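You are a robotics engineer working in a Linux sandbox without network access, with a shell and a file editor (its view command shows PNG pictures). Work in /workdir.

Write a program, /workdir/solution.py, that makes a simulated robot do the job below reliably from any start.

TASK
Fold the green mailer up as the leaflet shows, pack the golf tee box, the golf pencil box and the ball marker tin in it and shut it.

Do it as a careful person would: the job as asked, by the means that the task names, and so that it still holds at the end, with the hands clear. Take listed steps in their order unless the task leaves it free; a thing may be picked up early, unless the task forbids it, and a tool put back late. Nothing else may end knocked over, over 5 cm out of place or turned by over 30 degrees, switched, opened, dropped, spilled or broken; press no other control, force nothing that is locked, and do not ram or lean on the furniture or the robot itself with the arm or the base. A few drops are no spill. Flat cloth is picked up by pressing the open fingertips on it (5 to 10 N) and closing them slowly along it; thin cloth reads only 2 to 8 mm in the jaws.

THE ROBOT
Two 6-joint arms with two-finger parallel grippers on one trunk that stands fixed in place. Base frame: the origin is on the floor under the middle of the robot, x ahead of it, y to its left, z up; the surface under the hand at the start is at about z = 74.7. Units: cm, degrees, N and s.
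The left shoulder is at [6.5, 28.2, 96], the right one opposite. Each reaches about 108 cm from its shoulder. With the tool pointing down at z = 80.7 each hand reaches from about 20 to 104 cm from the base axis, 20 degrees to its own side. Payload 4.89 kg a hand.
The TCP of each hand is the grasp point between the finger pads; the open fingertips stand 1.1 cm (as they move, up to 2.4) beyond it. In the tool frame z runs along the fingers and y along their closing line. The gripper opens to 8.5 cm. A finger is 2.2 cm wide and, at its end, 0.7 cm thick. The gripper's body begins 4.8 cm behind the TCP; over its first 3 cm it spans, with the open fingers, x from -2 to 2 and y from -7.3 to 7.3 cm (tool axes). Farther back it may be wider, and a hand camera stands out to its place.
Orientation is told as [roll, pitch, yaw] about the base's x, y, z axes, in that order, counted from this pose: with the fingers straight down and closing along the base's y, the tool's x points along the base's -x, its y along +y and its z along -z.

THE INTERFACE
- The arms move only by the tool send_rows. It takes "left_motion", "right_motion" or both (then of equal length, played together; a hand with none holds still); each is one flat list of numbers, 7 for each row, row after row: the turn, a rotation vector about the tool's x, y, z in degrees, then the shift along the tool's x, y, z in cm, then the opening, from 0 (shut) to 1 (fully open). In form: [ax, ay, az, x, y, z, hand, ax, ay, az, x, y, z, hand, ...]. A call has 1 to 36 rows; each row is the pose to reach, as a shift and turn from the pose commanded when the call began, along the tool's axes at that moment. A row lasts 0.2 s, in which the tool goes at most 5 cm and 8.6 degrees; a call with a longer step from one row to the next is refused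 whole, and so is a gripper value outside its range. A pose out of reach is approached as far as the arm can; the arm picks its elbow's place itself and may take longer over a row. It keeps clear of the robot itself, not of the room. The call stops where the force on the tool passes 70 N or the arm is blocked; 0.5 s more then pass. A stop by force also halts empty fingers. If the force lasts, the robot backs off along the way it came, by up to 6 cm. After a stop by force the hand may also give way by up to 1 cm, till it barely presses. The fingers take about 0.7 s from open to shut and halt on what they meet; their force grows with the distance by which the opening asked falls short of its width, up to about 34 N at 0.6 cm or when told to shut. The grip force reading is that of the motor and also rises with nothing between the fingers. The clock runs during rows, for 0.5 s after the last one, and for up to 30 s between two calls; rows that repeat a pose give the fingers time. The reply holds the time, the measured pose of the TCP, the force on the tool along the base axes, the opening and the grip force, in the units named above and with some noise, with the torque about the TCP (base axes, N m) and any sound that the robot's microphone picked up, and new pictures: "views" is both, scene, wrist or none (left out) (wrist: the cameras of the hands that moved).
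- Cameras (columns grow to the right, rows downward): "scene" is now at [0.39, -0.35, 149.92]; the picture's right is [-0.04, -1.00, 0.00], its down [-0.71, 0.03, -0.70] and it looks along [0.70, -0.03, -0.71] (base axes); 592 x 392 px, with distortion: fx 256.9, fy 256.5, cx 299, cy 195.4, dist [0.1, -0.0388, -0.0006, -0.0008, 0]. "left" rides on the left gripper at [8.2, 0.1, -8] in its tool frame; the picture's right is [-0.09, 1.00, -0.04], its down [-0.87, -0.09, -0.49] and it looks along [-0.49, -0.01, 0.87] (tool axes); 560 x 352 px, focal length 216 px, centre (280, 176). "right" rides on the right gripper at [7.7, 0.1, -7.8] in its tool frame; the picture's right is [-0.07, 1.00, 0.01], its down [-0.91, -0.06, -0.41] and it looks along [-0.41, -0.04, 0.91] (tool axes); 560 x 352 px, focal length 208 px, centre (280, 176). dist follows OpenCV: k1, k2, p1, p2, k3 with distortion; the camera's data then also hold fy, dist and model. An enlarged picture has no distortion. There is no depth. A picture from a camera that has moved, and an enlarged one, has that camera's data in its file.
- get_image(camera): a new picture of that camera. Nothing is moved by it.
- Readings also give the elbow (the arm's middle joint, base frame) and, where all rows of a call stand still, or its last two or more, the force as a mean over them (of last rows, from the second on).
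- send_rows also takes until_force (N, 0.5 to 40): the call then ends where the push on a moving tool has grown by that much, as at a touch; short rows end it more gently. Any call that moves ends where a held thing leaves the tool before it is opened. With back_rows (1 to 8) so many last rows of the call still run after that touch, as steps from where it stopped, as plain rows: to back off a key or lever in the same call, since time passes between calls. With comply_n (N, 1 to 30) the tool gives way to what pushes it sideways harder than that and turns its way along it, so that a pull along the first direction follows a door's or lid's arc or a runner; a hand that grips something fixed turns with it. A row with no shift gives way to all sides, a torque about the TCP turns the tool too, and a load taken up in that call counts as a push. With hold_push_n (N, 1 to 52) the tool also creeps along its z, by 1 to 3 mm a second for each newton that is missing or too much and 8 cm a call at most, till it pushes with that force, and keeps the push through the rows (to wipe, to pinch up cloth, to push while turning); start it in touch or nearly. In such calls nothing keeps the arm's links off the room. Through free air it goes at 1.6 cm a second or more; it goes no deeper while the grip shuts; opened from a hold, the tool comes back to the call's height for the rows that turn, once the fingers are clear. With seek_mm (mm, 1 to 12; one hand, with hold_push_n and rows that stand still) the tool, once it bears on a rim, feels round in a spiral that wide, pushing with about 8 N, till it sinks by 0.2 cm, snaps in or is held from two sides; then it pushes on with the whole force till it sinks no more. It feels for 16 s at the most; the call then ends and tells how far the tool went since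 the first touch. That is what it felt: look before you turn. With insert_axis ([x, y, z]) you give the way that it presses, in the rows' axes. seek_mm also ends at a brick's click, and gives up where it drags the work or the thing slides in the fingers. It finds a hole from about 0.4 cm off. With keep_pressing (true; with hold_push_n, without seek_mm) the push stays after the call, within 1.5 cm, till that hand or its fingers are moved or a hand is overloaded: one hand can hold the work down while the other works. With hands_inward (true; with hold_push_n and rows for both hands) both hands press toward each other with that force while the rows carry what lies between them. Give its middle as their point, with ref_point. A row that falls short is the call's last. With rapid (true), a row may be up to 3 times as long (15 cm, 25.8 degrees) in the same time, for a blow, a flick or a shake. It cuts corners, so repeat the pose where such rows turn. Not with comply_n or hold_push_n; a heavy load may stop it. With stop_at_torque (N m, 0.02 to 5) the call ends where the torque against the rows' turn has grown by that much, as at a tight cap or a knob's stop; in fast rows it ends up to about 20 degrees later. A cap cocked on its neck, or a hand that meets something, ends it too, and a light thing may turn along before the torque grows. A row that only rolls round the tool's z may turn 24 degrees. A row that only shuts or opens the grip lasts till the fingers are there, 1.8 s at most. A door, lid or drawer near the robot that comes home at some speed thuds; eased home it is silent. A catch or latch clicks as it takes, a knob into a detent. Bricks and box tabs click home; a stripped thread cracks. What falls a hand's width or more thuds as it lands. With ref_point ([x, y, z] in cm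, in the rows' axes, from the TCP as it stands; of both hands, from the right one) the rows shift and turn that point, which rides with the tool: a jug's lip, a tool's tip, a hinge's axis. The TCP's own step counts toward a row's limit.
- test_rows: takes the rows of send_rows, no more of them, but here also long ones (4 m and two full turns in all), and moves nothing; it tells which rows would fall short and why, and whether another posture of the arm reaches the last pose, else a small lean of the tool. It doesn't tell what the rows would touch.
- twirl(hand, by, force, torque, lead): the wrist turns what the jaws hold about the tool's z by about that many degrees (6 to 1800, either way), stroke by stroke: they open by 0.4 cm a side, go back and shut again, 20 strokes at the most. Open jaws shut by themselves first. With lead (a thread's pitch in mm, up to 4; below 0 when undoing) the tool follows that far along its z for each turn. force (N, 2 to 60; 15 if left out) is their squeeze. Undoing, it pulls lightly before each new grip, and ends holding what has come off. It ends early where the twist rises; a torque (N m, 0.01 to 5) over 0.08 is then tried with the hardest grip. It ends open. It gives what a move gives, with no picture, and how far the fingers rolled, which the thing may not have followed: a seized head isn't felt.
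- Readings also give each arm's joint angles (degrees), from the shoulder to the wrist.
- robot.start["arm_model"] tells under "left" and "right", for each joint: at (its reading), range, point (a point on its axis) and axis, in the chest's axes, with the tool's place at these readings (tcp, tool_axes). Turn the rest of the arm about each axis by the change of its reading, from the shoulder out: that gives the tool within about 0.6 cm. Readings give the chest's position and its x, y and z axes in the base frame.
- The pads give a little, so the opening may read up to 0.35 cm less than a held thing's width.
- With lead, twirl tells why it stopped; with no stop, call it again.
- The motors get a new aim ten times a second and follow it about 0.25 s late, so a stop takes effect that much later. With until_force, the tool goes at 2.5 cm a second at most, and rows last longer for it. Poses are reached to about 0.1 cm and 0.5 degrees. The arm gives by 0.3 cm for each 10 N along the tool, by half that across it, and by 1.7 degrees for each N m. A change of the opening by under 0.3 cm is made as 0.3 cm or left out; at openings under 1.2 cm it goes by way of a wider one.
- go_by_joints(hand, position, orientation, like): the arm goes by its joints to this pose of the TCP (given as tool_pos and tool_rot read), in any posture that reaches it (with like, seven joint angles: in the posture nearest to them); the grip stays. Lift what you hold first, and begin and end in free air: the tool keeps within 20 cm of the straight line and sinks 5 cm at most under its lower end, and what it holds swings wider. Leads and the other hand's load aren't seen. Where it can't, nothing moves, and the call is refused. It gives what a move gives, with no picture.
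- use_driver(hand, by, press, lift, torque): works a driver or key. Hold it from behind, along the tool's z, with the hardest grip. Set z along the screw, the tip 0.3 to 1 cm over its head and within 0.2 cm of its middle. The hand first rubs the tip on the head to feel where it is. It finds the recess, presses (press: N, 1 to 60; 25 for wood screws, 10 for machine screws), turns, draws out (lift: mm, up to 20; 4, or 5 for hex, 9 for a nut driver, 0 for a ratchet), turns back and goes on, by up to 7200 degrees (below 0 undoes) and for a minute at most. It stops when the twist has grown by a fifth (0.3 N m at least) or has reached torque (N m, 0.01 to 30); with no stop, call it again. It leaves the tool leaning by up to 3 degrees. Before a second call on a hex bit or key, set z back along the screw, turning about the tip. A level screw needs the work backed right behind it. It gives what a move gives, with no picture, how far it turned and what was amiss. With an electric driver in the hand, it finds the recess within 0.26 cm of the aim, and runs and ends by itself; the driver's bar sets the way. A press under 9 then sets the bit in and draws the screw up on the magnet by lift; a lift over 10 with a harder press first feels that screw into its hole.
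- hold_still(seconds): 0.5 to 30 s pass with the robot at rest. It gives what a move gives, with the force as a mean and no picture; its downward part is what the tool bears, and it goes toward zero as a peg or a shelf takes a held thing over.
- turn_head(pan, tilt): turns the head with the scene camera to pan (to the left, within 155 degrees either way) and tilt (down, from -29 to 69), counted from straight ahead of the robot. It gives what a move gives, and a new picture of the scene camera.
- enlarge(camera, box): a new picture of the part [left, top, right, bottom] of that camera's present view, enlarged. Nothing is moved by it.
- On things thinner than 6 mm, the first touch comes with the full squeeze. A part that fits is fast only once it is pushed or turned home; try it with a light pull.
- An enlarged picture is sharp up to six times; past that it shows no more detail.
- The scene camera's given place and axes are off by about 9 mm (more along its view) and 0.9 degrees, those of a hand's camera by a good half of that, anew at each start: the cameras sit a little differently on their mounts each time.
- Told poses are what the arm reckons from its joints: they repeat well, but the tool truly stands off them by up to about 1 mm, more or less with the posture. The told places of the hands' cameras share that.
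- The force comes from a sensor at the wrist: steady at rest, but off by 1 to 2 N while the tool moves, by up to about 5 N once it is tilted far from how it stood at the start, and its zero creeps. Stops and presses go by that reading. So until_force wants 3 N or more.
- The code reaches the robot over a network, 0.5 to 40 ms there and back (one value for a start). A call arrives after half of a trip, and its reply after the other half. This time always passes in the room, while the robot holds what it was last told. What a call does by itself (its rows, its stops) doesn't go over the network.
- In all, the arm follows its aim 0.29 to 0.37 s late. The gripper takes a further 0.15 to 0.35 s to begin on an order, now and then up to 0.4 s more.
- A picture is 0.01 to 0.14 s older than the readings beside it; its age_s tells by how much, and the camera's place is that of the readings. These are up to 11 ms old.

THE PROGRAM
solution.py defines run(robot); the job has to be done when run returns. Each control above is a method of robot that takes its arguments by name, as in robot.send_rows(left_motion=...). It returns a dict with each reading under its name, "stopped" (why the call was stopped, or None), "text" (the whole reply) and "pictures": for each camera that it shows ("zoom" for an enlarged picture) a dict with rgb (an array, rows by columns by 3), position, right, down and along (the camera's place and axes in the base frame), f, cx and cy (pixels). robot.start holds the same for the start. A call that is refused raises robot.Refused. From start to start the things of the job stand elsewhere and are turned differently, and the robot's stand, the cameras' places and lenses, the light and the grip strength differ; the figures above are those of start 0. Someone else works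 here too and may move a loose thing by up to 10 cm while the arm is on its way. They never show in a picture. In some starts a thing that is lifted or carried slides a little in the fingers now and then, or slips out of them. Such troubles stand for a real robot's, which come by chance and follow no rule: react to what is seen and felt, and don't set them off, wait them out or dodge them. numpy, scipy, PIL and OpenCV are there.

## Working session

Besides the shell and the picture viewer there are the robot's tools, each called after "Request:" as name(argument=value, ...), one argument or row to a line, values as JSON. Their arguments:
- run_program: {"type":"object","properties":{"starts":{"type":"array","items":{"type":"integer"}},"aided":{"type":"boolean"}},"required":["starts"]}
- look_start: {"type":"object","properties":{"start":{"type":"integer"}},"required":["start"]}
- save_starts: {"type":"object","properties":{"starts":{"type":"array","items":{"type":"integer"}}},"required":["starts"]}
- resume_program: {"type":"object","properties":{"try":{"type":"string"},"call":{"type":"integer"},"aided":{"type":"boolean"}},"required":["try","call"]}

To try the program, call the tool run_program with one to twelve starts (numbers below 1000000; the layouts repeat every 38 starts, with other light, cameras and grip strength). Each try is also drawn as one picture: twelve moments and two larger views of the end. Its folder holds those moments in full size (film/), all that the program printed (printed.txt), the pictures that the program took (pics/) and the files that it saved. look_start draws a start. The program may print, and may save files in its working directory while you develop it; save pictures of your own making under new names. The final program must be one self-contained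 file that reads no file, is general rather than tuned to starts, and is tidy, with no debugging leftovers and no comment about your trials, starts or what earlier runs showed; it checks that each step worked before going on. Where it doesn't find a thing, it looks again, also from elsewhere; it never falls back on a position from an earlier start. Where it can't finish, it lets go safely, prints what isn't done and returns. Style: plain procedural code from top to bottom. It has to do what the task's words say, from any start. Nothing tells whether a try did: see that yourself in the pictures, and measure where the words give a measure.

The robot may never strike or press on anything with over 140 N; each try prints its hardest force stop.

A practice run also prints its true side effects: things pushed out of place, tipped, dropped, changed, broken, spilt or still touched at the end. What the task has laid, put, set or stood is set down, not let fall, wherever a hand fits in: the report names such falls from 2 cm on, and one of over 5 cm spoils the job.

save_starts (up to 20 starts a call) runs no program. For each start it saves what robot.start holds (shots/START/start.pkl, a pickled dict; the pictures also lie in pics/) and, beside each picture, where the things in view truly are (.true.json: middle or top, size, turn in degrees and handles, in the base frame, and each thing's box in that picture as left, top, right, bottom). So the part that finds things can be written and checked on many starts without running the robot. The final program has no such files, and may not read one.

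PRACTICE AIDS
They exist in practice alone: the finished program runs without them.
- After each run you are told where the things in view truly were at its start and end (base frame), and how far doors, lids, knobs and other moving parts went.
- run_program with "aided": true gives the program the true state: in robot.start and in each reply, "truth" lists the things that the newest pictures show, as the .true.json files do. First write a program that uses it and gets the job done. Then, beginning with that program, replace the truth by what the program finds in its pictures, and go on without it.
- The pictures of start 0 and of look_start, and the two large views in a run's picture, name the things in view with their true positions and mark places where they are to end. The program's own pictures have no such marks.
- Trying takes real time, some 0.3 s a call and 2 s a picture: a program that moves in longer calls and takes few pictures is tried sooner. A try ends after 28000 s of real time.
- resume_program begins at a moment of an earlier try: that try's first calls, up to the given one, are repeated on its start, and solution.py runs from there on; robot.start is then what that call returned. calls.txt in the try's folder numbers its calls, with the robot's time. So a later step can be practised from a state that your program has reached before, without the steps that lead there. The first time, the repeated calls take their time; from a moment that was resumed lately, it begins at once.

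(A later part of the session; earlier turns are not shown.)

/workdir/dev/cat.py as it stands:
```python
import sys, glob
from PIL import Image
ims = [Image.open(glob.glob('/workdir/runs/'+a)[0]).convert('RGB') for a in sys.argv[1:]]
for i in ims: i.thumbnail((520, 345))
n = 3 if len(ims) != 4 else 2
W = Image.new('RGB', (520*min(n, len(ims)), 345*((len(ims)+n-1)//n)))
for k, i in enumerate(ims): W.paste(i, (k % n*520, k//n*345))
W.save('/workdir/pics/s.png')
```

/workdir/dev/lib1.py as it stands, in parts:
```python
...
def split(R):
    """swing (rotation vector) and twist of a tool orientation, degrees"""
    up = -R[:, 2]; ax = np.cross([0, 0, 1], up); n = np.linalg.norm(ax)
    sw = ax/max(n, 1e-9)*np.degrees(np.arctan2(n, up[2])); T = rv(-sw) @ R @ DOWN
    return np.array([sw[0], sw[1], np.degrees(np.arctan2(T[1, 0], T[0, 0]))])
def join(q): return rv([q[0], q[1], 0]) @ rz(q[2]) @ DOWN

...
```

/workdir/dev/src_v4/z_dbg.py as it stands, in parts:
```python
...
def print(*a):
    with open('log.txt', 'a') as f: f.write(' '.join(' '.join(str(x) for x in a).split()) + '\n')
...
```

View /workdir/pics/s.png

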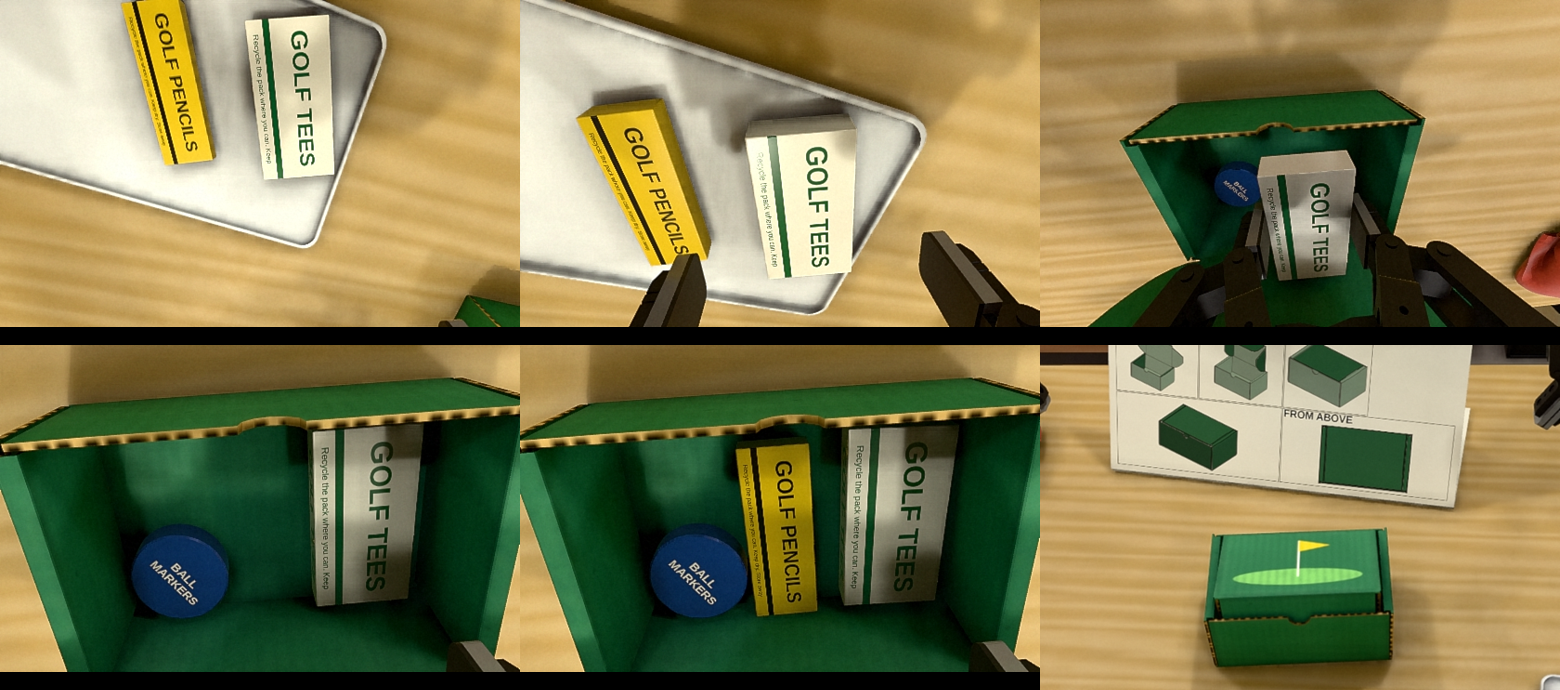

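```bash
cd /workdir && cat dev/b.sh; cat src/z_dbg.py; cat dev/r12.py; grep -n "DBG" src/e_pack.py src/g_run.py src/f_lid.py | cut -c1-220; cat dev/plog.sh
```

```text
#!/bin/bash
cd /workdir/src; cat [a-g]_*.py z_dbg.py "$@" > ../solution.py; python3 -m py_compile ../solution.py

# ---- debugging
import pickle, builtins
np.set_printoptions(precision=2, suppress=True, linewidth=200)
D = dict(calls=0, T={}, fresh=[], n=0)
def print(*a):
    with open('log.txt', 'a') as f: f.write(' '.join(' '.join(str(x) for x in a).split()) + '\n')
def note(r):
    tr = r.get('truth') or []
    for t in tr: D['T'][t['name'].replace('green mailer ', '').replace('lid wing', 'wing').replace(' flap', '')] = dict(t, at=D['calls'])
    for l in r.get('text', '').split('\n'):
        if 'heard' in l or 'short' in l: print('  >>#%d' % D['calls'], l[:230])
    if r.get('stopped') and 'held thing' not in r['stopped'] and D.get('warn', 1): print('  STOP#%d' % D['calls'], r['stopped'][:90])
class Spy:
    def __init__(s, r): s.r = r; s.Refused = r.Refused
    def __getattr__(s, k):
        def f(**a):
            r = getattr(s.r, k)(**a); D['calls'] += 1; D['warn'] = a.get('until_force', 99) > 5; note(r); return r
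        return f
def spy(): note(state['robot'].start); state['robot'] = Spy(state['robot']); D['z'] = D['T'].get('green mailer', {}).get('foot_top_z', [0])[0]
def short(n): return ''.join(w[0] for w in n.split()).upper()
def fresh(): return {k: t for k, t in D['T'].items() if t['at'] > D['calls']-3}
def show(tag):
    s = '%s #%d' % (tag, D['calls'])
    if tag.startswith('=='): D['phase'] = tag[3:-2]
    else:
        for h in HANDS: s += ' %s%.2f F%s' % (h[0].upper(), opening(h), ','.join('%.0f' % x for x in force(h)))
        m = D['T'].get('green mailer')
        if m: s += ' M%s,%.0f t%s' % (','.join('%.1f' % x for x in to_mailer(m['centre'])[:2]), m['yaw']-model['yaw'], m['tilt'])
        s += ' ' + ' '.join('%s=%.0f' % (short(n), t['now']) for n, t in fresh().items() if t['at'] == D['calls'] and abs(t.get('now', 0)) > 2.5 and (abs(t['now']-90) > 5.5 or n in ('lid', 'tuck')))
    print(s)
def compare(tag, views):
    m = D['T'].get('green mailer'); T = fresh()
    s = '%s #%d t%.0f at %s ag %.2f' % (tag, D['calls'], state['reading']['time'], ','.join('%.1f' % model[k] for k in PLACE), agreement(views, model))
    if m: s += ' err %s,%.1f z%.2f' % (','.join('%.2f' % x for x in to_mailer(m['centre'])[:2]), m['yaw']-model['yaw'], D['z']-model['z'])
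    for n in PANELS:
        t = T.get(n, {}).get('now', model[n])
        if abs(t-model[n]) > 4 or 5 < abs(t) < 85 or t > 95: s += ' %s=%.0f' % (short(n), model[n]) + ('/%.0f' % t if n in T else '')
    print(s); pickle.dump((dict(model), {k: v for k, v in state.items() if k not in ('robot', 'reading')}, D['calls'], D['z']), open('st%03d.pkl' % D['calls'], 'wb'))
    ims = []
    for v in views:
        im = v['rgb'].copy(); d = draw(v, model, im.shape[1::-1]); im[cv2.Canny((d*127+128).astype('u1'), 100, 200) > 0] = (255, 0, 255); k = 350/im.shape[0]
        ims.append(cv2.resize(im, (int(im.shape[1]*k), 350), interpolation=cv2.INTER_AREA))
    cv2.imwrite('fit%03d.jpg' % D['calls'], np.hstack(ims)[..., ::-1])
def keep(tag, views, *a):
    pickle.dump(([{k: x for k, x in v.items() if k not in ('green', 'known', 'tint')} for v in views], dict(model), a, fresh(), {k: v for k, v in state.items() if 'tint' in k}), open('%s%03d.pkl' % (tag, D['calls']), 'wb'))
def snap(): zoom('scene', to_base([(-20, -10, 0), (20, -10, 0), (-20, 10, 15), (20, 10, 15)]), 0)
def things(tag):
    m = D['T'].get('green mailer')
    if m: print(tag, *['%s u %.2f..%.2f v %.2f..%.2f y%.0f z%.2f t%s |' % (n[5:8], c[0]-t['size'][1]/2, c[0]+t['size'][1]/2, c[1]-t['size'][0]/2, c[1]+t['size'][0]/2, (t['yaw']-m['yaw']) % 180-90 if n != TIN else 0, t['foot_top_z'][0]-D['z'], t['tilt'])
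        for n in SIZES for t in [D['T'][n]] for c in [(np.array(t['centre'])-m['centre']) @ turn_z(m['yaw'])]])
def restore(robot, path):
    m, s, D['calls'], z = pickle.load(open(path, 'rb')); model.update(m); state.update(s, robot=robot, reading=robot.start, pinching=None); state.setdefault('width', {}); state.setdefault('lost', set()); spy(); D['z'] = z; wait(.5)
def told(name, tag, f, view):
    t = D['T'].get(name); s = ' %s #%d %.2f at %s %.0f LW %.1f,%.1f' % (tag, D['calls'], f['score'], to_mailer(f['top'])[:2], (f['yaw']-model['yaw']) % 180, f['length'], f['width'])
    if t: s += ' err %s %.0f true %s age %d' % (to_mailer([*t['centre'][:2], t['foot_top_z'][1]])-to_mailer(f['top']), (t['yaw']-f['yaw']+90) % 180-90 if name != TIN else 0, t['size'][:2], D['calls']-t['at']) + (' tilt %s' % t['tilt'] if t['tilt'] else '')
    print(s); im = view['rgb'].copy()
    q = f['top'] + np.array([(-1, -1, 0), (1, -1, 0), (1, 1, 0), (-1, 1, 0)])*[f['length']/2, f['width']/2, 0] @ turn_z(f['yaw']).T
    cv2.polylines(im, [project(view, q).astype('i4')], True, (255, 0, 255)); cv2.imwrite('it%03d.jpg' % D['calls'], im[..., ::-1]); keep('it', [view], name, t, f)
def log_rows(r):
    with open('rows.pkl', 'ab') as f: pickle.dump((D.get('phase'), {h: [(to_mailer(p), turn_z(-model['yaw']) @ a, w) for p, a, w in r[h]] for h in r}), f)
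def run(robot):
    restore(robot, '/workdir/runs/061_start15206/st195.pkl')
    D["drop"] = {TEES: [10.9], PENCILS: [10.4, 9.2, 14]}
    try:
        for name in SIZES: find_thing(name)
        for name in SIZES: pack(name)
        close_mailer()
    except RuntimeError as e: print('FAIL', e)
src/e_pack.py:92:    told(name, 'plain ' + view['camera'], found, view)  #DBG
src/e_pack.py:108:    told(name, view['camera'], found, view)  #DBG
src/e_pack.py:237:        print('  rise %.2f miss %.2f' % (rise, miss), 'slant', slant(seen['view'], seen['top']))  #DBG
src/e_pack.py:275:    print('  drag by', ways[cost.argmin()], 'crowding', crowding(found['top'] + ways[cost.argmin()]))  #DBG
src/e_pack.py:314:    show('gripped %.2f %.1fN c%.2f h%.0f s%.1f' % (depth, state['reading']['right_grasp_force'], grip, heading, shift))  #DBG
src/e_pack.py:318:    print(' lifted', force('right'), D['T'].get('gift tray', {}).get('centre'), D['T'].get('gift tray', {}).get('tilt'))  #DBG
src/e_pack.py:353:        if D.get('drop', {}).get(name): du = D['drop'][name].pop(0); go('right', at(du, v - du / 17, 9.5), step=2); go('right', *[at(du, v - du / 17, 9.5, held['grip'] + 1.5)] * 4); raise RuntimeError('
src/e_pack.py:363:        show('down %.2f/%.2f u %.2f v %.2f' % (z, floor, u, v))  #DBG
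src/e_pack.py:382:        show('pushed')  #DBG
src/e_pack.py:391:        show('== pack %s %d' % (name, attempt))  #DBG
src/e_pack.py:397:            show('TROUBLE'); snap()  #DBG
src/g_run.py:23:        show('TROUBLE'); snap()  #DBG
src/g_run.py:34:        show('== move the mailer %d' % _)  #DBG
src/g_run.py:52:        show('== %s %d' % (name, attempt))  #DBG
src/g_run.py:91:    spy()  #DBG
src/g_run.py:100:        things('packed')  #DBG
src/f_lid.py:16:    show('wing')  #DBG
src/f_lid.py:43:    show('tuck')  #DBG
src/f_lid.py:75:        show('tucked'); snap()  #DBG
src/f_lid.py:85:    show('shut %.2f' % fingertip('left')[2])  #DBG
#!/bin/bash
grep -v "^look\|lifted\|rise\|pushed\|TROUBLE\|pinched\|^press\|#[0-9]* 0\.[0-5]" /workdir/runs/$1_*/log.txt | sed 's/ true \[[^]]*\] age 0//; s/ err.* age [0-9]*//; s/L0.00 F[-0-9,]* //' | cut -c1-130
```

```bash
cd /workdir && cat > solution.py <<'E'
import numpy as np
def run(robot):
    T = {}
    for r in (robot.start, robot.get_image(camera='right'), robot.get_image(camera='scene')):
        for t in r.get('truth') or []: T[t['name']] = t
    m = T['green mailer']; a = np.radians(m['yaw']); R = np.array([[np.cos(a), -np.sin(a), 0], [np.sin(a), np.cos(a), 0], [0, 0, 1]])
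    for n in ('golf tee box', 'golf pencil box', 'ball marker tin'):
        t = T.get(n)
        if t: print(n, np.round((np.array(t['centre']) - m['centre']) @ R, 2), t['size'], t['yaw'] - m['yaw'], t['tilt'], t['foot_top_z'], m['foot_top_z'])
E
```

```text
(no output)
```

Request:
resume_program(
  try="085_start418001",
  call=278,
  aided=true,
)

```text
start 418001: the program ran to its end; ended at 610 s after 2 calls; force stops 0; side effects: none; picture: runs/086_start418001/film.png
truly, at the start (base frame, cm): green mailer middle [36.1, 13.9, 76.1], turned -72.0 degrees; golf tee box middle [41.9, -16.2, 77.4], turned 19.0 degrees; green mailer inside top [36.5, 14.0, 76.3], turned -72.0 degrees; golf pencil box middle [43.0, -23.9, 77.1], turned 21.0 degrees; ball marker tin middle [44.3, -32.2, 77.2], turned 31.0 degrees; green mailer right lid wing middle [56.8, 9.5, 76.1], turned to 0.0 degrees (shut 90.0, open 0.0); green mailer right back ear middle [48.1, 6.2, 76.1], turned to -0.0 degrees (shut 90.0, open 0.0); green mailer lid middle [53.7, 19.5, 76.1], turned to -0.0 degrees (shut 90.0, open 0.0); green mailer back wall middle [45.0, 16.7, 76.1], turned to -0.0 degrees (shut 90.0, open 0.0); green mailer tuck flap middle [62.0, 22.1, 76.1], turned to -0.0 degrees (shut 90.0, open 0.0); green mailer right outer wall middle [39.8, 2.0, 76.1], turned to -0.0 degrees (shut 90.0, open 0.0); green mailer right wall top middle [41.0, -1.8, 76.1], turned to 0.0 degrees (shut 90.0, open 0.0); green mailer right inner wall middle [42.2, -5.6, 76.1], turned to 0.0 degrees (shut 90.0, open 0.0); green mailer left lid wing middle [50.5, 29.4, 76.1], turned to 0.0 degrees (shut 90.0, open 0.0); green mailer left back ear middle [41.5, 27.2, 76.1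], turned to 0.0 degrees (shut 90.0, open 0.0); gift tray middle [43.3, -25.3, 76.5], turned 177.0 degrees
truly, at the end (base frame, cm): green mailer middle [59.0, 11.9, 76.1], turned -90.0 degrees; golf tee box middle [59.4, 17.0, 77.3], turned -2.0 degrees; green mailer inside top [59.4, 11.9, 76.3], turned -90.0 degrees; golf pencil box middle [59.9, 11.3, 77.0], turned 0.0 degrees; ball marker tin middle [61.8, 7.0, 77.1], turned 34.0 degrees; green mailer lid middle [64.8, 11.9, 88.9], turned to 0.0 degrees (shut 90.0, open 0.0); green mailer tuck flap middle [64.8, 11.9, 97.7], turned to 0.6 degrees (shut 90.0, open 0.0); green mailer left wall top middle [59.0, 20.5, 83.4], turned to 93.5 degrees (shut 90.0, open 0.0); green mailer right wall top middle [59.0, 3.4, 83.4], turned to 93.0 degrees (shut 90.0, open 0.0); green mailer back wall middle [64.7, 11.9, 79.8], turned to 89.4 degrees (shut 90.0, open 0.0); green mailer front wall middle [53.3, 11.9, 79.8], turned to 90.1 degrees (shut 90.0, open 0.0); green mailer left lid wing middle [64.8, 22.3, 88.9], turned to 0.1 degrees (shut 90.0, open 0.0); green mailer right lid wing middle [64.7, 1.5, 88.9], turned to 0.2 degrees (shut 90.0, open 0.0); green mailer left inner wall middle [59.0, 20.1, 79.8], turned to 85.9 degrees (shut 90.0, open 0.0); green mailer right inner wall middle [59.0, 3.8, 79.8], turned to 86.4 degrees (shut 90.0, open 0.0); green mailer left outer wall middle [59.0, 20.8, 79.8], turned to 89.6 degrees (shut 90.0, open 0.0)
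truly, parts that move: green mailer right lid wing turns from 90 (shut) to 0 (open) degrees: 0 at the start, 0 to 1.3 on the way, 0.2 at the end; green mailer right back ear turns from 90 (shut) to 0 (open) degrees: -0 at the start, -43.1 to 144 on the way, 89.5 at the end; green mailer lid turns from 90 (shut) to 0 (open) degrees: -0 at the start, -2.8 to 10.8 on the way, 0 at the end; green mailer back wall turns from 90 (shut) to 0 (open) degrees: -0 at the start, -0 to 151.8 on the way, 89.4 at the end; green mailer tuck flap turns from 90 (shut) to 0 (open) degrees: -0 at the start, -7.6 to 0.6 on the way, 0.6 at the end; green mailer right outer wall turns from 90 (shut) to 0 (open) degrees: -0 at the start, -0.1 to 90.3 on the way, 89.6 at the end; green mailer right wall top turns from 90 (shut) to 0 (open) degrees: 0 at the start, 0 to 98 on the way, 93 at the end; green mailer right inner wall turns from 90 (shut) to 0 (open) degrees: 0 at the start, 0 to 109.6 on the way, 86.4 at the end
golf tee box [-5.1  0.4  1.2] [9.2, 4.9, 1.9] 88.0 0 [76.3, 78.2] [76.0, 76.3]
golf pencil box [0.6 0.9 0.9] [9.1, 3.3, 1.5] 90.0 0 [76.3, 77.8] [76.0, 76.3]
ball marker tin [4.9 2.8 1. ] [5.0, 5.0, 1.6] 124.0 0 [76.3, 77.9] [76.0, 76.3]
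```

```bash
cd /workdir && cp dev/final_v4.py solution.py; grep -H "^packed" runs/0[5-8]*/log.txt | sed 's/runs\///; s/\/log.txt:packed//' | cut -c1-220; sed -n 325,420p src/e_pack.py
```

```text
053_start10 mar u 2.68..7.58 v 0.43..5.33 y0 z0.30 t0 | tee u -6.75..-2.15 v -3.63..4.97 y-1 z0.30 t0 | pen u -0.81..2.39 v -3.58..5.22 y0 z0.30 t0 |
053_start159 mar u 2.30..7.30 v 0.33..5.33 y0 z0.30 t0 | tee u -6.94..-2.64 v -3.53..4.47 y-1 z0.40 t0 | pen u -1.08..2.12 v -3.72..5.08 y0 z0.30 t0 |
053_start162 mar u 2.58..7.48 v 0.61..5.51 y0 z0.30 t0 | tee u -6.95..-2.35 v -3.47..5.13 y-2 z0.30 t0 | pen u -0.83..2.37 v -3.45..5.35 y0 z0.30 t0 |
053_start194 mar u 2.18..7.28 v 0.37..5.47 y0 z0.30 t0 | tee u -7.07..-2.27 v -3.96..4.94 y0 z0.30 t0 | pen u -1.27..2.03 v -3.74..5.26 y1 z0.30 t0 |
053_start195 mar u 2.09..7.29 v 0.04..5.24 y0 z0.30 t0 | tee u -7.44..-2.94 v -3.67..4.63 y-2 z0.30 t0 | pen u -1.38..2.02 v -4.01..5.39 y0 z0.30 t0 |
053_start199 mar u 2.50..7.50 v 0.48..5.48 y0 z0.30 t0 | tee u -6.62..-2.02 v -3.70..4.80 y0 z0.30 t0 | pen u -1.13..2.27 v -3.88..5.52 y0 z0.30 t0 |
053_start200 mar u 2.55..7.45 v 0.55..5.45 y0 z0.30 t0 | tee u -7.00..-2.40 v -3.60..5.00 y-1 z0.30 t0 | pen u -0.90..2.30 v -3.60..5.20 y0 z0.30 t0 |
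053_start81 mar u 2.01..7.21 v 0.34..5.54 y0 z0.30 t0 | tee u -7.02..-2.52 v -3.18..5.12 y0 z0.30 t0 | pen u -1.37..2.03 v -3.91..5.49 y1 z0.30 t0 |
053_start82 mar u 2.65..7.35 v 0.55..5.25 y0 z0.30 t0 | tee u -6.85..-2.55 v -3.35..4.75 y-1 z0.30 t0 | pen u -1.05..2.25 v -3.80..5.40 y0 z0.30 t0 |
053_start83 mar u 2.31..7.31 v 0.37..5.37 y0 z0.30 t0 | tee u -7.12..-2.82 v -3.35..4.65 y-2 z0.40 t0 | pen u -1.24..1.96 v -3.62..5.18 y0 z0.30 t0 |
061_start15206 mar u 2.66..7.36 v 0.58..5.28 y0 z0.30 t0 | tee u -6.63..-2.33 v -3.49..4.61 y0 z0.30 t0 | pen u -1.02..2.28 v -3.82..5.38 y0 z0.30 t0 |
061_start30 mar u 2.39..7.39 v 0.03..5.03 y0 z0.30 t0 | tee u -7.00..-2.40 v -4.09..4.41 y0 z0.30 t0 | pen u -1.23..2.07 v -3.91..5.29 y0 z0.30 t0 |
063_start37 mar u 2.45..7.35 v 0.28..5.18 y0 z0.30 t0 | tee u -7.18..-2.18 v -3.89..5.41 y-1 z0.30 t0 | pen u -1.07..2.13 v -3.47..5.43 y0 z0.30 t0 |
067_start24123 mar u -0.65..4.45 v 0.25..5.35 y0 z0.30 t0 | tee u -5.15..-0.25 v -3.85..5.25 y0 z0.30 t20 | pen u -6.65..-3.15 v -4.15..5.35 y-5 z1.60 t20 |
                   for name in (TEES, TIN))
    if left > right:
        return -2
    return np.clip(right - width / 2 - np.clip((right - left - width - 1.3) / 2, 0.1, 0.5), -2, 2)


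def stow(name, held):
    """Set the thing down in the mailer. The tin is pushed to the right, the tees to the left, and the pencils go between."""
    def at(u, v, z, width=held['grip'], roll=0, finger=0):
        tool = turn_x(LEAN[name]) @ turn_y(roll) @ aim(180)
        return pose([u, v, z], tool, width, (0, -finger * width / 2, 0))

    def carry(*path, **options):
        go('right', *path, **options)
        if not holds_thing():
            raise RuntimeError('the %s slipped out of the fingers' % name)

    side, middle = SLOT[name]
    entry = max(middle - 0.9, -0.1)
    u, v = side * 1.5 or gap_for_pencils(held['width']), entry - held['shift']
    floor = CARD + SIZES[name][2] - held['depth']
    start, way = fingertip('right'), [state['right']]
    if not is_inside(state['seen'][name]):
        if start[0] > 24:
            way += [at(22, np.clip(start[1], -8, 0), start[2]), at(17, v - 1, 9.5)]
        else:
            way += [(way[0][0] + UP * (9.5 - start[2]), *way[0][1:]), at(min(start[0], 20), v - 1, 9.5)]
        carry(*way[1:], step=2)
        if D.get('drop', {}).get(name): du = D['drop'][name].pop(0); go('right', at(du, v - du / 17, 9.5), step=2); go('right', *[at(du, v - du / 17, 9.5, held['grip'] + 1.5)] * 4); raise RuntimeError('test drop %s' % du)  #DBG
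        carry(at(u, v, 9.5), step=2)
        found = name != TIN and spot_top(name, take_picture('right'), to_base([u, entry, 9.7 + held['depth']]), 2)
        slid = to_mailer(found['top'])[1] - entry if found else 0
        if abs(slid) > 0.5:
            v = np.clip(v - slid, -2.6, 1.4)
    # The height at which the way down ends tells whether the thing met a wall or another thing, or a finger did.
    for change in (0.4, -0.8, 0):
        carry(at(u, v, floor - 0.4), step=0.4, until_force=4)
        z = fingertip('right')[2]
        show('down %.2f/%.2f u %.2f v %.2f' % (z, floor, u, v))  #DBG
        if z < floor + 0.8 or not change:
            break
        carry(at(u, v, z + 0.2))
        u, v = (u, v + change) if z > floor + 4 else (u - 0.3, v) if z > floor + 1.55 else (u + 0.2, v)
        carry(at(u, v, z + 0.2))
    if z > floor + 4:
        carry(at(u, v, 9.5), *way[::-1], step=2)
        raise RuntimeError('the %s does not go into the mailer' % name)
    carry(at(u, v, z + 0.15), at(u, v + middle - entry, z + 0.15), step=0.3)
    v, width = v + middle - entry, held['width'] + 0.4
    go('right', *[at(u, v, z + 0.1, width)] * 4)
    if side and z < floor + 1.1:
        # The inner finger pushes; the hand rolls so that the outer one rises over the thing.
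        limit = 7.8 if name == TIN else np.clip(sum(thing['width'] for thing in state['seen'].values()) - 6, 6.8, 7.15)
        edges = np.linspace(u - side * width / 2, side * (limit - held['width']), 8)
        widths = [width, width, *np.linspace(width, 3.4, 6)]
        go('right', *[at(edge, middle, CARD + 0.65, w, -side * np.degrees(np.arcsin(rise / w)), -side)
                      for edge, w, rise in zip(edges, widths, [0.5, 1.1] + [1.65] * 6)], step=0.4, spin=4)
        show('pushed')  #DBG
        u, v, width = 0, middle, 3.4
        go('right', at(side * 0.7, v, 3.2, width, -side * 18), step=1)
    go('right', at(u, v, max(4.5, z), width), at(u, v, 12, width), step=1.5)


def pack(name):
    found = None
    for attempt in range(8):
        show('== pack %s %d' % (name, attempt))  #DBG
        try:
            stow(name, pick_up(name, found or find_thing(name), attempt))
            set_down = True
        except RuntimeError as trouble:
            print('pack the %s: %s' % (name, trouble))
            show('TROUBLE'); snap()  #DBG
            state['lost'].add(name)
            let_go()
            look()
            make_room('lid')
            set_down = False
        found = spot_inside(name)
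        look()
        if found:
            state['seen'][name] = found
            u, v, _ = to_mailer(found['top'])
            askew = 0 if name == TIN else abs((found['yaw'] - model['yaw']) % 180 - 90)
            # A thing that lies in the way of the next one is taken up again if the hand has room for that.
            if set_down and name != TIN or attempt > 3 or abs(u) > 2.2 or not -2.3 < v < 3 or askew > 15:
                return
    raise RuntimeError('could not pack the ' + name)
```

```bash
cd /workdir && ls runs/085_start494008/pics/*.png | sed 's/.*\///; s/.png//' | head -48 | tr '\n' ' '; sed -n 30,150p runs/085_start494008/calls.txt | awk '{printf "%s:%s:%s ", $1,$2,substr($4,1,1)}'; cat dev/ed.py
```

```text
000_left 000_right 000_scene 002_scene 006_left 007_right 021_scene 024_left 025_right 039_scene 042_left 043_right 057_scene 060_left 061_right 074_scene 077_left 078_right 082_zoom 083_zoom 084_zoom 091_zoom 107_zoom 108_zoom 109_zoom 134_zoom 135_zoom 136_zoom 174_zoom 175_zoom 176_zoom 189_zoom 190_zoom 191_zoom 210_zoom 211_zoom 212_zoom 230_zoom 231_zoom 232_zoom 263_zoom 264_zoom 265_zoom 292_zoom 293_zoom 294_zoom 307_zoom 308_zoom 30:63.2:t 31:66.5:s 32:67.6:h 33:67.6:g 34:67.7:g 35:70.1:s 36:74.1:s 37:75.0:s 38:79.1:s 39:80.0:s 40:82.4:s 41:85.5:s 42:87.4:s 43:90.5:s 44:91.6:t 45:95.0:s 46:96.0:h 47:96.0:g 48:96.1:g 49:98.7:s 50:102.7:s 51:103.5:s 52:107.5:s 53:108.5:s 54:110.8:s 55:113.9:s 56:115.8:s 57:118.9:s 58:120.0:t 59:123.6:s 60:124.6:h 61:124.7:g 62:124.7:g 63:128.3:s 64:129.3:h 65:129.3:e 66:129.4:e 67:129.4:e 68:134.0:s 69:140.1:s 70:141.8:s 71:142.9:s 72:143.8:s 73:143.8:e 74:148.2:s 75:149.6:s 76:151.1:s 77:152.0:s 78:157.7:s 79:162.2:s 80:172.8:h 81:177.0:s 82:179.1:s 83:182.8:s 84:183.8:h 85:183.9:e 86:183.9:e 87:184.0:e 88:189.9:s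 89:193.0:s 90:195.1:s 91:198.2:s 92:199.5:s 93:200.6:s 94:201.9:s 95:205.9:s 96:208.3:s 97:209.4:s 98:211.4:s 99:217.5:s 100:219.7:s 101:220.8:s 102:221.7:s 103:222.7:s 104:225.6:s 105:228.6:s 106:231.9:s 107:232.9:h 108:232.9:e 109:233.0:e 110:233.0:e 111:238.7:s 112:241.8:s 113:244.5:s 114:247.6:s 115:248.9:s 116:250.2:s 117:251.5:s 118:255.4:s 119:257.4:s 120:258.9:s 121:260.2:s 122:266.3:s 123:267.8:s 124:268.7:s 125:271.8:s 126:277.1:s 127:282.6:s 128:284.7:s 129:288.4:s 130:294.5:s 131:296.0:s 132:296.9:s 133:297.8:s 134:305.8:s 135:307.1:s 136:309.6:s 137:340.1:h 138:345.8:s 139:347.9:s 140:350.4:s 141:351.4:h 142:351.5:e 143:351.5:e 144:351.6:e 145:357.8:s 146:360.9:s 147:363.1:s 148:364.4:s 149:365.7:s 150:367.0:s def sub(f, a, b, n=1):
    f = '/workdir/src/'+f; s = open(f).read(); assert s.count(a) >= 1, (f, a); open(f, 'w').write(s.replace(a, b) if n == 0 else s.replace(a, b, n))
def block(f, a, b, new):
    f = '/workdir/src/'+f; s = open(f).read(); i = s.index(a); j = s.index(b, i) if b else len(s); open(f, 'w').write(s[:i]+new+s[j:])
A, B, C, Df, P, L, G, Z = 'a_base.py b_see.py c_place.py d_fold.py e_pack.py f_lid.py g_run.py z_dbg.py'.split()
```

```bash
cd /workdir && d=085_start494008; ls runs/$d runs/$d/film; python3 dev/cat.py $d/pics/107_zoom.png $d/pics/108_zoom.png $d/pics/109_zoom.png $d/pics/134_zoom.png $d/pics/135_zoom.png $d/pics/136_zoom.png
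```

```text
runs/085_start494008:
calls.txt
film
film.png
pics
printed.txt
solution.py

runs/085_start494008/film:
00_0s.png
01_34s.png
02_63s.png
03_99s.png
04_148s.png
05_218s.png
06_306s.png
07_452s.png
08_631s.png
09_738s.png
10_865s.png
11_998s.png
```

View /workdir/pics/s.png

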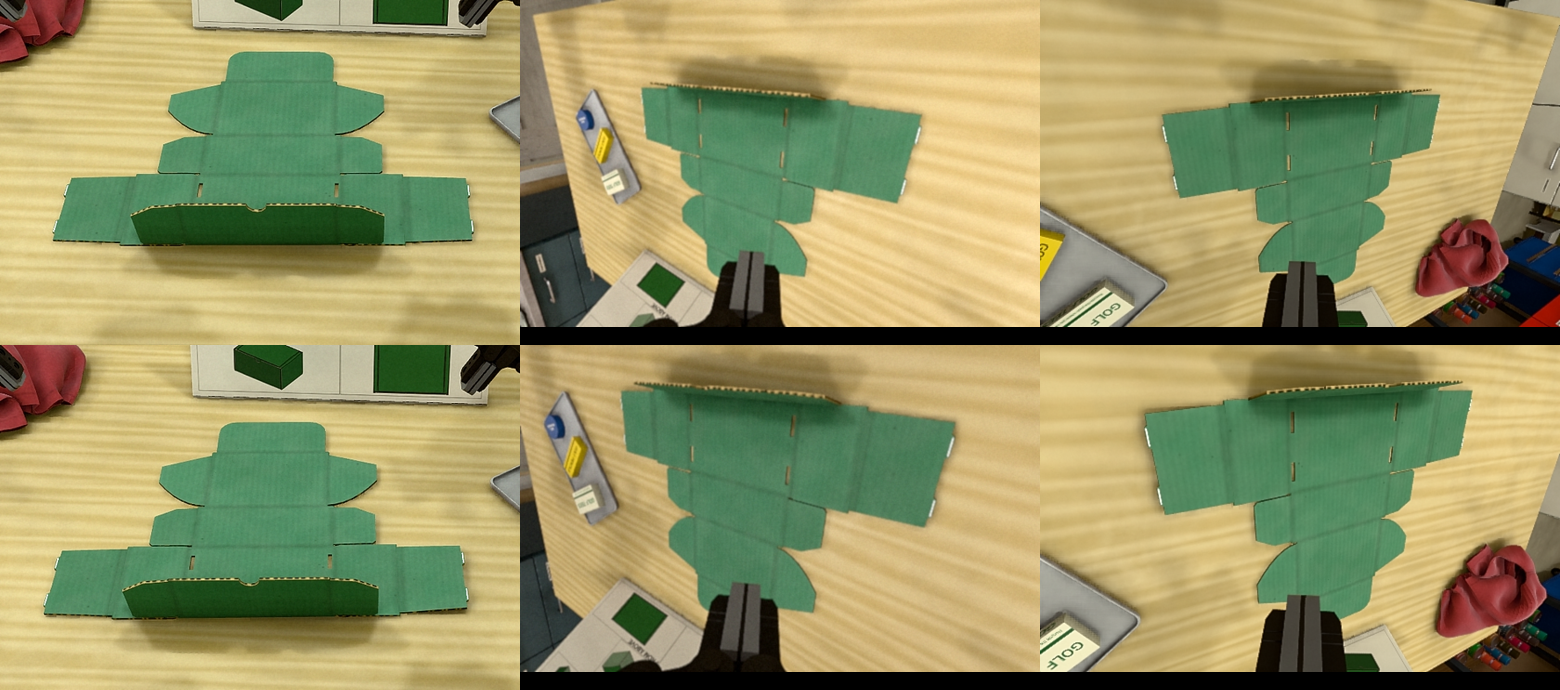

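```bash
cd /workdir && cat > solution.py <<'E'
def run(robot):
    print('\n'.join(l for l in robot.start['text'].split('\n') if not l.startswith(('left', 'chest', 'head'))))
E
```

```text
(no output)
```

Request:
resume_program(
  try="085_start494008",
  call=99,
)

```text
start 494008: the program ran to its end; ended at 218 s after 0 calls; force stops 0; side effects: gift is still touched; gift flap is still touched; picture: runs/087_start494008/film.png
truly, at the start (base frame, cm): green mailer middle [75.4, 25.1, 75.0], turned -49.0 degrees; golf tee box middle [92.3, -16.5, 76.1], turned -59.0 degrees; green mailer inside top [75.7, 25.4, 75.2], turned -49.0 degrees; golf pencil box middle [84.0, -20.3, 76.1], turned -33.0 degrees; ball marker tin middle [79.1, -27.2, 76.1], turned -70.0 degrees; green mailer left front ear middle [61.2, 27.5, 75.0], turned to -0.0 degrees (shut 90.0, open 0.0); green mailer left outer wall middle [67.2, 34.6, 75.0], turned to -0.0 degrees (shut 90.0, open 0.0); green mailer front wall middle [68.3, 19.1, 75.0], turned to 0.0 degrees (shut 90.0, open 0.0); green mailer left wall top middle [64.6, 37.6, 75.0], turned to 0.0 degrees (shut 90.0, open 0.0); green mailer left inner wall middle [62.1, 40.6, 75.0], turned to 0.0 degrees (shut 90.0, open 0.0); green mailer left back ear middle [75.1, 39.4, 75.0], turned to 0.0 degrees (shut 90.0, open 0.0); green mailer back wall middle [82.4, 31.2, 75.0], turned to -0.0 degrees (shut 90.0, open 0.0); green mailer right front ear middle [75.6, 10.8, 75.0], turned to -0.0 degrees (shut 90.0, open 0.0); green mailer right outer wall middle [83.5, 15.6, 75.0], turned to -0.0 degrees (shut 90.0, open 0.0); green mailer right back ear middle [89.5, 22.7, 75.0], turned to 0.0 degrees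 (shut 90.0, open 0.0); green mailer left lid wing middle [82.5, 45.0, 75.0], turned to 0.0 degrees (shut 90.0, open 0.0)
truly, at the end (base frame, cm): green mailer middle [70.8, 19.8, 76.4], turned -84.0 degrees; golf tee box middle [92.3, -16.5, 76.1], turned -59.0 degrees; green mailer inside top [71.2, 19.8, 76.5], turned -84.0 degrees; golf pencil box middle [84.0, -20.3, 76.1], turned -33.0 degrees; ball marker tin middle [79.1, -27.2, 76.1], turned -70.0 degrees; green mailer tuck flap middle [97.9, 22.3, 77.5], turned to -6.0 degrees (shut 90.0, open 0.0); green mailer front wall middle [64.7, 18.8, 79.9], turned to 80.6 degrees (shut 90.0, open 0.0); green mailer right outer wall middle [72.1, 7.4, 75.2], turned to 2.5 degrees (shut 90.0, open 0.0); green mailer right front ear middle [65.7, 7.9, 78.7], turned to -0.6 degrees (shut 90.0, open 0.0); green mailer left lid wing middle [88.1, 31.8, 78.4], turned to 0.0 degrees (shut 90.0, open 0.0); green mailer lid middle [89.2, 21.5, 77.3], turned to -0.3 degrees (shut 90.0, open 0.0); green mailer back wall middle [80.1, 20.6, 76.6], turned to 4.1 degrees (shut 90.0, open 0.0); green mailer right back ear middle [81.0, 9.7, 75.5], turned to 0.2 degrees (shut 90.0, open 0.0); green mailer right wall top middle [72.5, 3.4, 75.0], turned to 3.5 degrees (shut 90.0, open 0.0); green mailer right inner wall middle [72.8, -0.5, 75.1], turned to 1.3 degrees (shut 90.0, open 0.0); green mailer left front ear middle [63.6, 29.7, 81.0], turned to -0.9 degrees (shut 90.0, open 0.0)
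truly, parts that move: green mailer left front ear turns from 90 (shut) to 0 (open) degrees: -0 at the start, -10.1 to -0 on the way, -0.9 at the end; green mailer left outer wall turns from 90 (shut) to 0 (open) degrees: -0 at the start, -0 to -0 on the way, 0 at the end; green mailer front wall turns from 90 (shut) to 0 (open) degrees: 0 at the start, 0 to 140 on the way, 80.6 at the end; green mailer left wall top turns from 90 (shut) to 0 (open) degrees: 0 at the start, 0 to 0 on the way, 0 at the end; green mailer left inner wall turns from 90 (shut) to 0 (open) degrees: 0 at the start, 0 to 0 on the way, -0 at the end; green mailer left back ear turns from 90 (shut) to 0 (open) degrees: 0 at the start, 0 to 0.5 on the way, 0 at the end; green mailer back wall turns from 90 (shut) to 0 (open) degrees: -0 at the start, -0.3 to 4.1 on the way, 4.1 at the end; green mailer right front ear turns from 90 (shut) to 0 (open) degrees: -0 at the start, -10.1 to -0 on the way, -0.6 at the end
time: 217.5
right_tool_pos: [71.23, 15.05, 78.68]
right_tool_rot: [-0.2, -17.8, 95.2]
right_contact_force: [1.0, -1.5, 5.2]
right_torque: [-0.24, -0.05, 0.0]
right_grip_width: 0.0
right_grasp_force: 25.7
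right_joint angles: [27.7, 58.9, 0.0, 57.7, 123.8, 73.7, -66.4]
right_elbow: [37.91, -24.51, 117.99]
right joints allow a turn about the tool's z of: [240.0, -100.0]
```

Request:
resume_program(
  try="085_start494008",
  call=100,
)

```text
start 494008: the program ran to its end; ended at 220 s after 0 calls; force stops 0; side effects: gift is still touched; gift flap is still touched; picture: runs/088_start494008/film.png
truly, at the start (base frame, cm): green mailer middle [75.4, 25.1, 75.0], turned -49.0 degrees; golf tee box middle [92.3, -16.5, 76.1], turned -59.0 degrees; green mailer inside top [75.7, 25.4, 75.2], turned -49.0 degrees; golf pencil box middle [84.0, -20.3, 76.1], turned -33.0 degrees; ball marker tin middle [79.1, -27.2, 76.1], turned -70.0 degrees; green mailer left front ear middle [61.2, 27.5, 75.0], turned to -0.0 degrees (shut 90.0, open 0.0); green mailer left outer wall middle [67.2, 34.6, 75.0], turned to -0.0 degrees (shut 90.0, open 0.0); green mailer front wall middle [68.3, 19.1, 75.0], turned to 0.0 degrees (shut 90.0, open 0.0); green mailer left wall top middle [64.6, 37.6, 75.0], turned to 0.0 degrees (shut 90.0, open 0.0); green mailer left inner wall middle [62.1, 40.6, 75.0], turned to 0.0 degrees (shut 90.0, open 0.0); green mailer left back ear middle [75.1, 39.4, 75.0], turned to 0.0 degrees (shut 90.0, open 0.0); green mailer back wall middle [82.4, 31.2, 75.0], turned to -0.0 degrees (shut 90.0, open 0.0); green mailer right front ear middle [75.6, 10.8, 75.0], turned to -0.0 degrees (shut 90.0, open 0.0); green mailer right outer wall middle [83.5, 15.6, 75.0], turned to -0.0 degrees (shut 90.0, open 0.0); green mailer right back ear middle [89.5, 22.7, 75.0], turned to 0.0 degrees (shut 90.0, open 0.0); green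 mailer left lid wing middle [82.5, 45.0, 75.0], turned to 0.0 degrees (shut 90.0, open 0.0)
truly, at the end (base frame, cm): green mailer middle [70.9, 19.8, 75.4], turned -85.0 degrees; golf tee box middle [92.3, -16.5, 76.1], turned -59.0 degrees; green mailer inside top [71.3, 19.8, 75.6], turned -85.0 degrees; green mailer tuck flap middle [97.8, 22.3, 77.9], turned to -10.2 degrees (shut 90.0, open 0.0); green mailer front wall middle [64.7, 19.1, 79.0], turned to 80.6 degrees (shut 90.0, open 0.0); green mailer right outer wall middle [72.1, 7.4, 75.0], turned to 2.5 degrees (shut 90.0, open 0.0); green mailer right front ear middle [65.7, 8.1, 78.4], turned to -0.6 degrees (shut 90.0, open 0.0); green mailer left lid wing middle [88.1, 31.8, 77.6], turned to 0.0 degrees (shut 90.0, open 0.0); green mailer lid middle [89.2, 21.5, 77.2], turned to 0.6 degrees (shut 90.0, open 0.0); green mailer back wall middle [80.1, 20.7, 75.9], turned to 7.8 degrees (shut 90.0, open 0.0); green mailer right back ear middle [81.0, 9.7, 75.5], turned to 1.8 degrees (shut 90.0, open 0.0); green mailer right wall top middle [72.5, 3.4, 75.0], turned to 1.2 degrees (shut 90.0, open 0.0); green mailer right inner wall middle [72.8, -0.5, 75.2], turned to 1.3 degrees (shut 90.0, open 0.0); green mailer left front ear middle [63.6, 30.0, 79.3], turned to -0.9 degrees (shut 90.0, open 0.0); green mailer left outer wall middle [69.7, 32.3, 75.9], turned to -1.0 degrees (shut 90.0, open 0.0); green mailer right lid wing middle [90.1, 11.1, 76.8], turned to 1.4 degrees (shut 90.0, open 0.0)
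truly, parts that move: green mailer left front ear turns from 90 (shut) to 0 (open) degrees: -0 at the start, -0.9 to -0 on the way, -0.9 at the end; green mailer left outer wall turns from 90 (shut) to 0 (open) degrees: -0 at the start, -1 to -0 on the way, -1 at the end; green mailer front wall turns from 90 (shut) to 0 (open) degrees: 0 at the start, 0 to 80.6 on the way, 80.6 at the end; green mailer left wall top turns from 90 (shut) to 0 (open) degrees: 0 at the start, 0 to 0 on the way, 0 at the end; green mailer left inner wall turns from 90 (shut) to 0 (open) degrees: 0 at the start, 0 to 0 on the way, 0 at the end; green mailer left back ear turns from 90 (shut) to 0 (open) degrees: 0 at the start, 0 to 0 on the way, 0 at the end; green mailer back wall turns from 90 (shut) to 0 (open) degrees: -0 at the start, -0 to 7.8 on the way, 7.8 at the end; green mailer right front ear turns from 90 (shut) to 0 (open) degrees: -0 at the start, -0.6 to -0 on the way, -0.6 at the end
time: 219.7
right_tool_pos: [71.27, 15.1, 77.97]
right_tool_rot: [-0.4, -18.0, 95.2]
right_contact_force: [-1.7, -0.7, 16.3]
right_torque: [-0.23, 0.06, -0.01]
right_grip_width: 0.0
right_grasp_force: 25.7
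right_joint angles: [27.7, 59.4, 0.0, 57.8, 124.6, 73.6, -66.4]
right_elbow: [38.11, -24.41, 117.59]
right joints allow a turn about the tool's z of: [240.0, -100.0]
```

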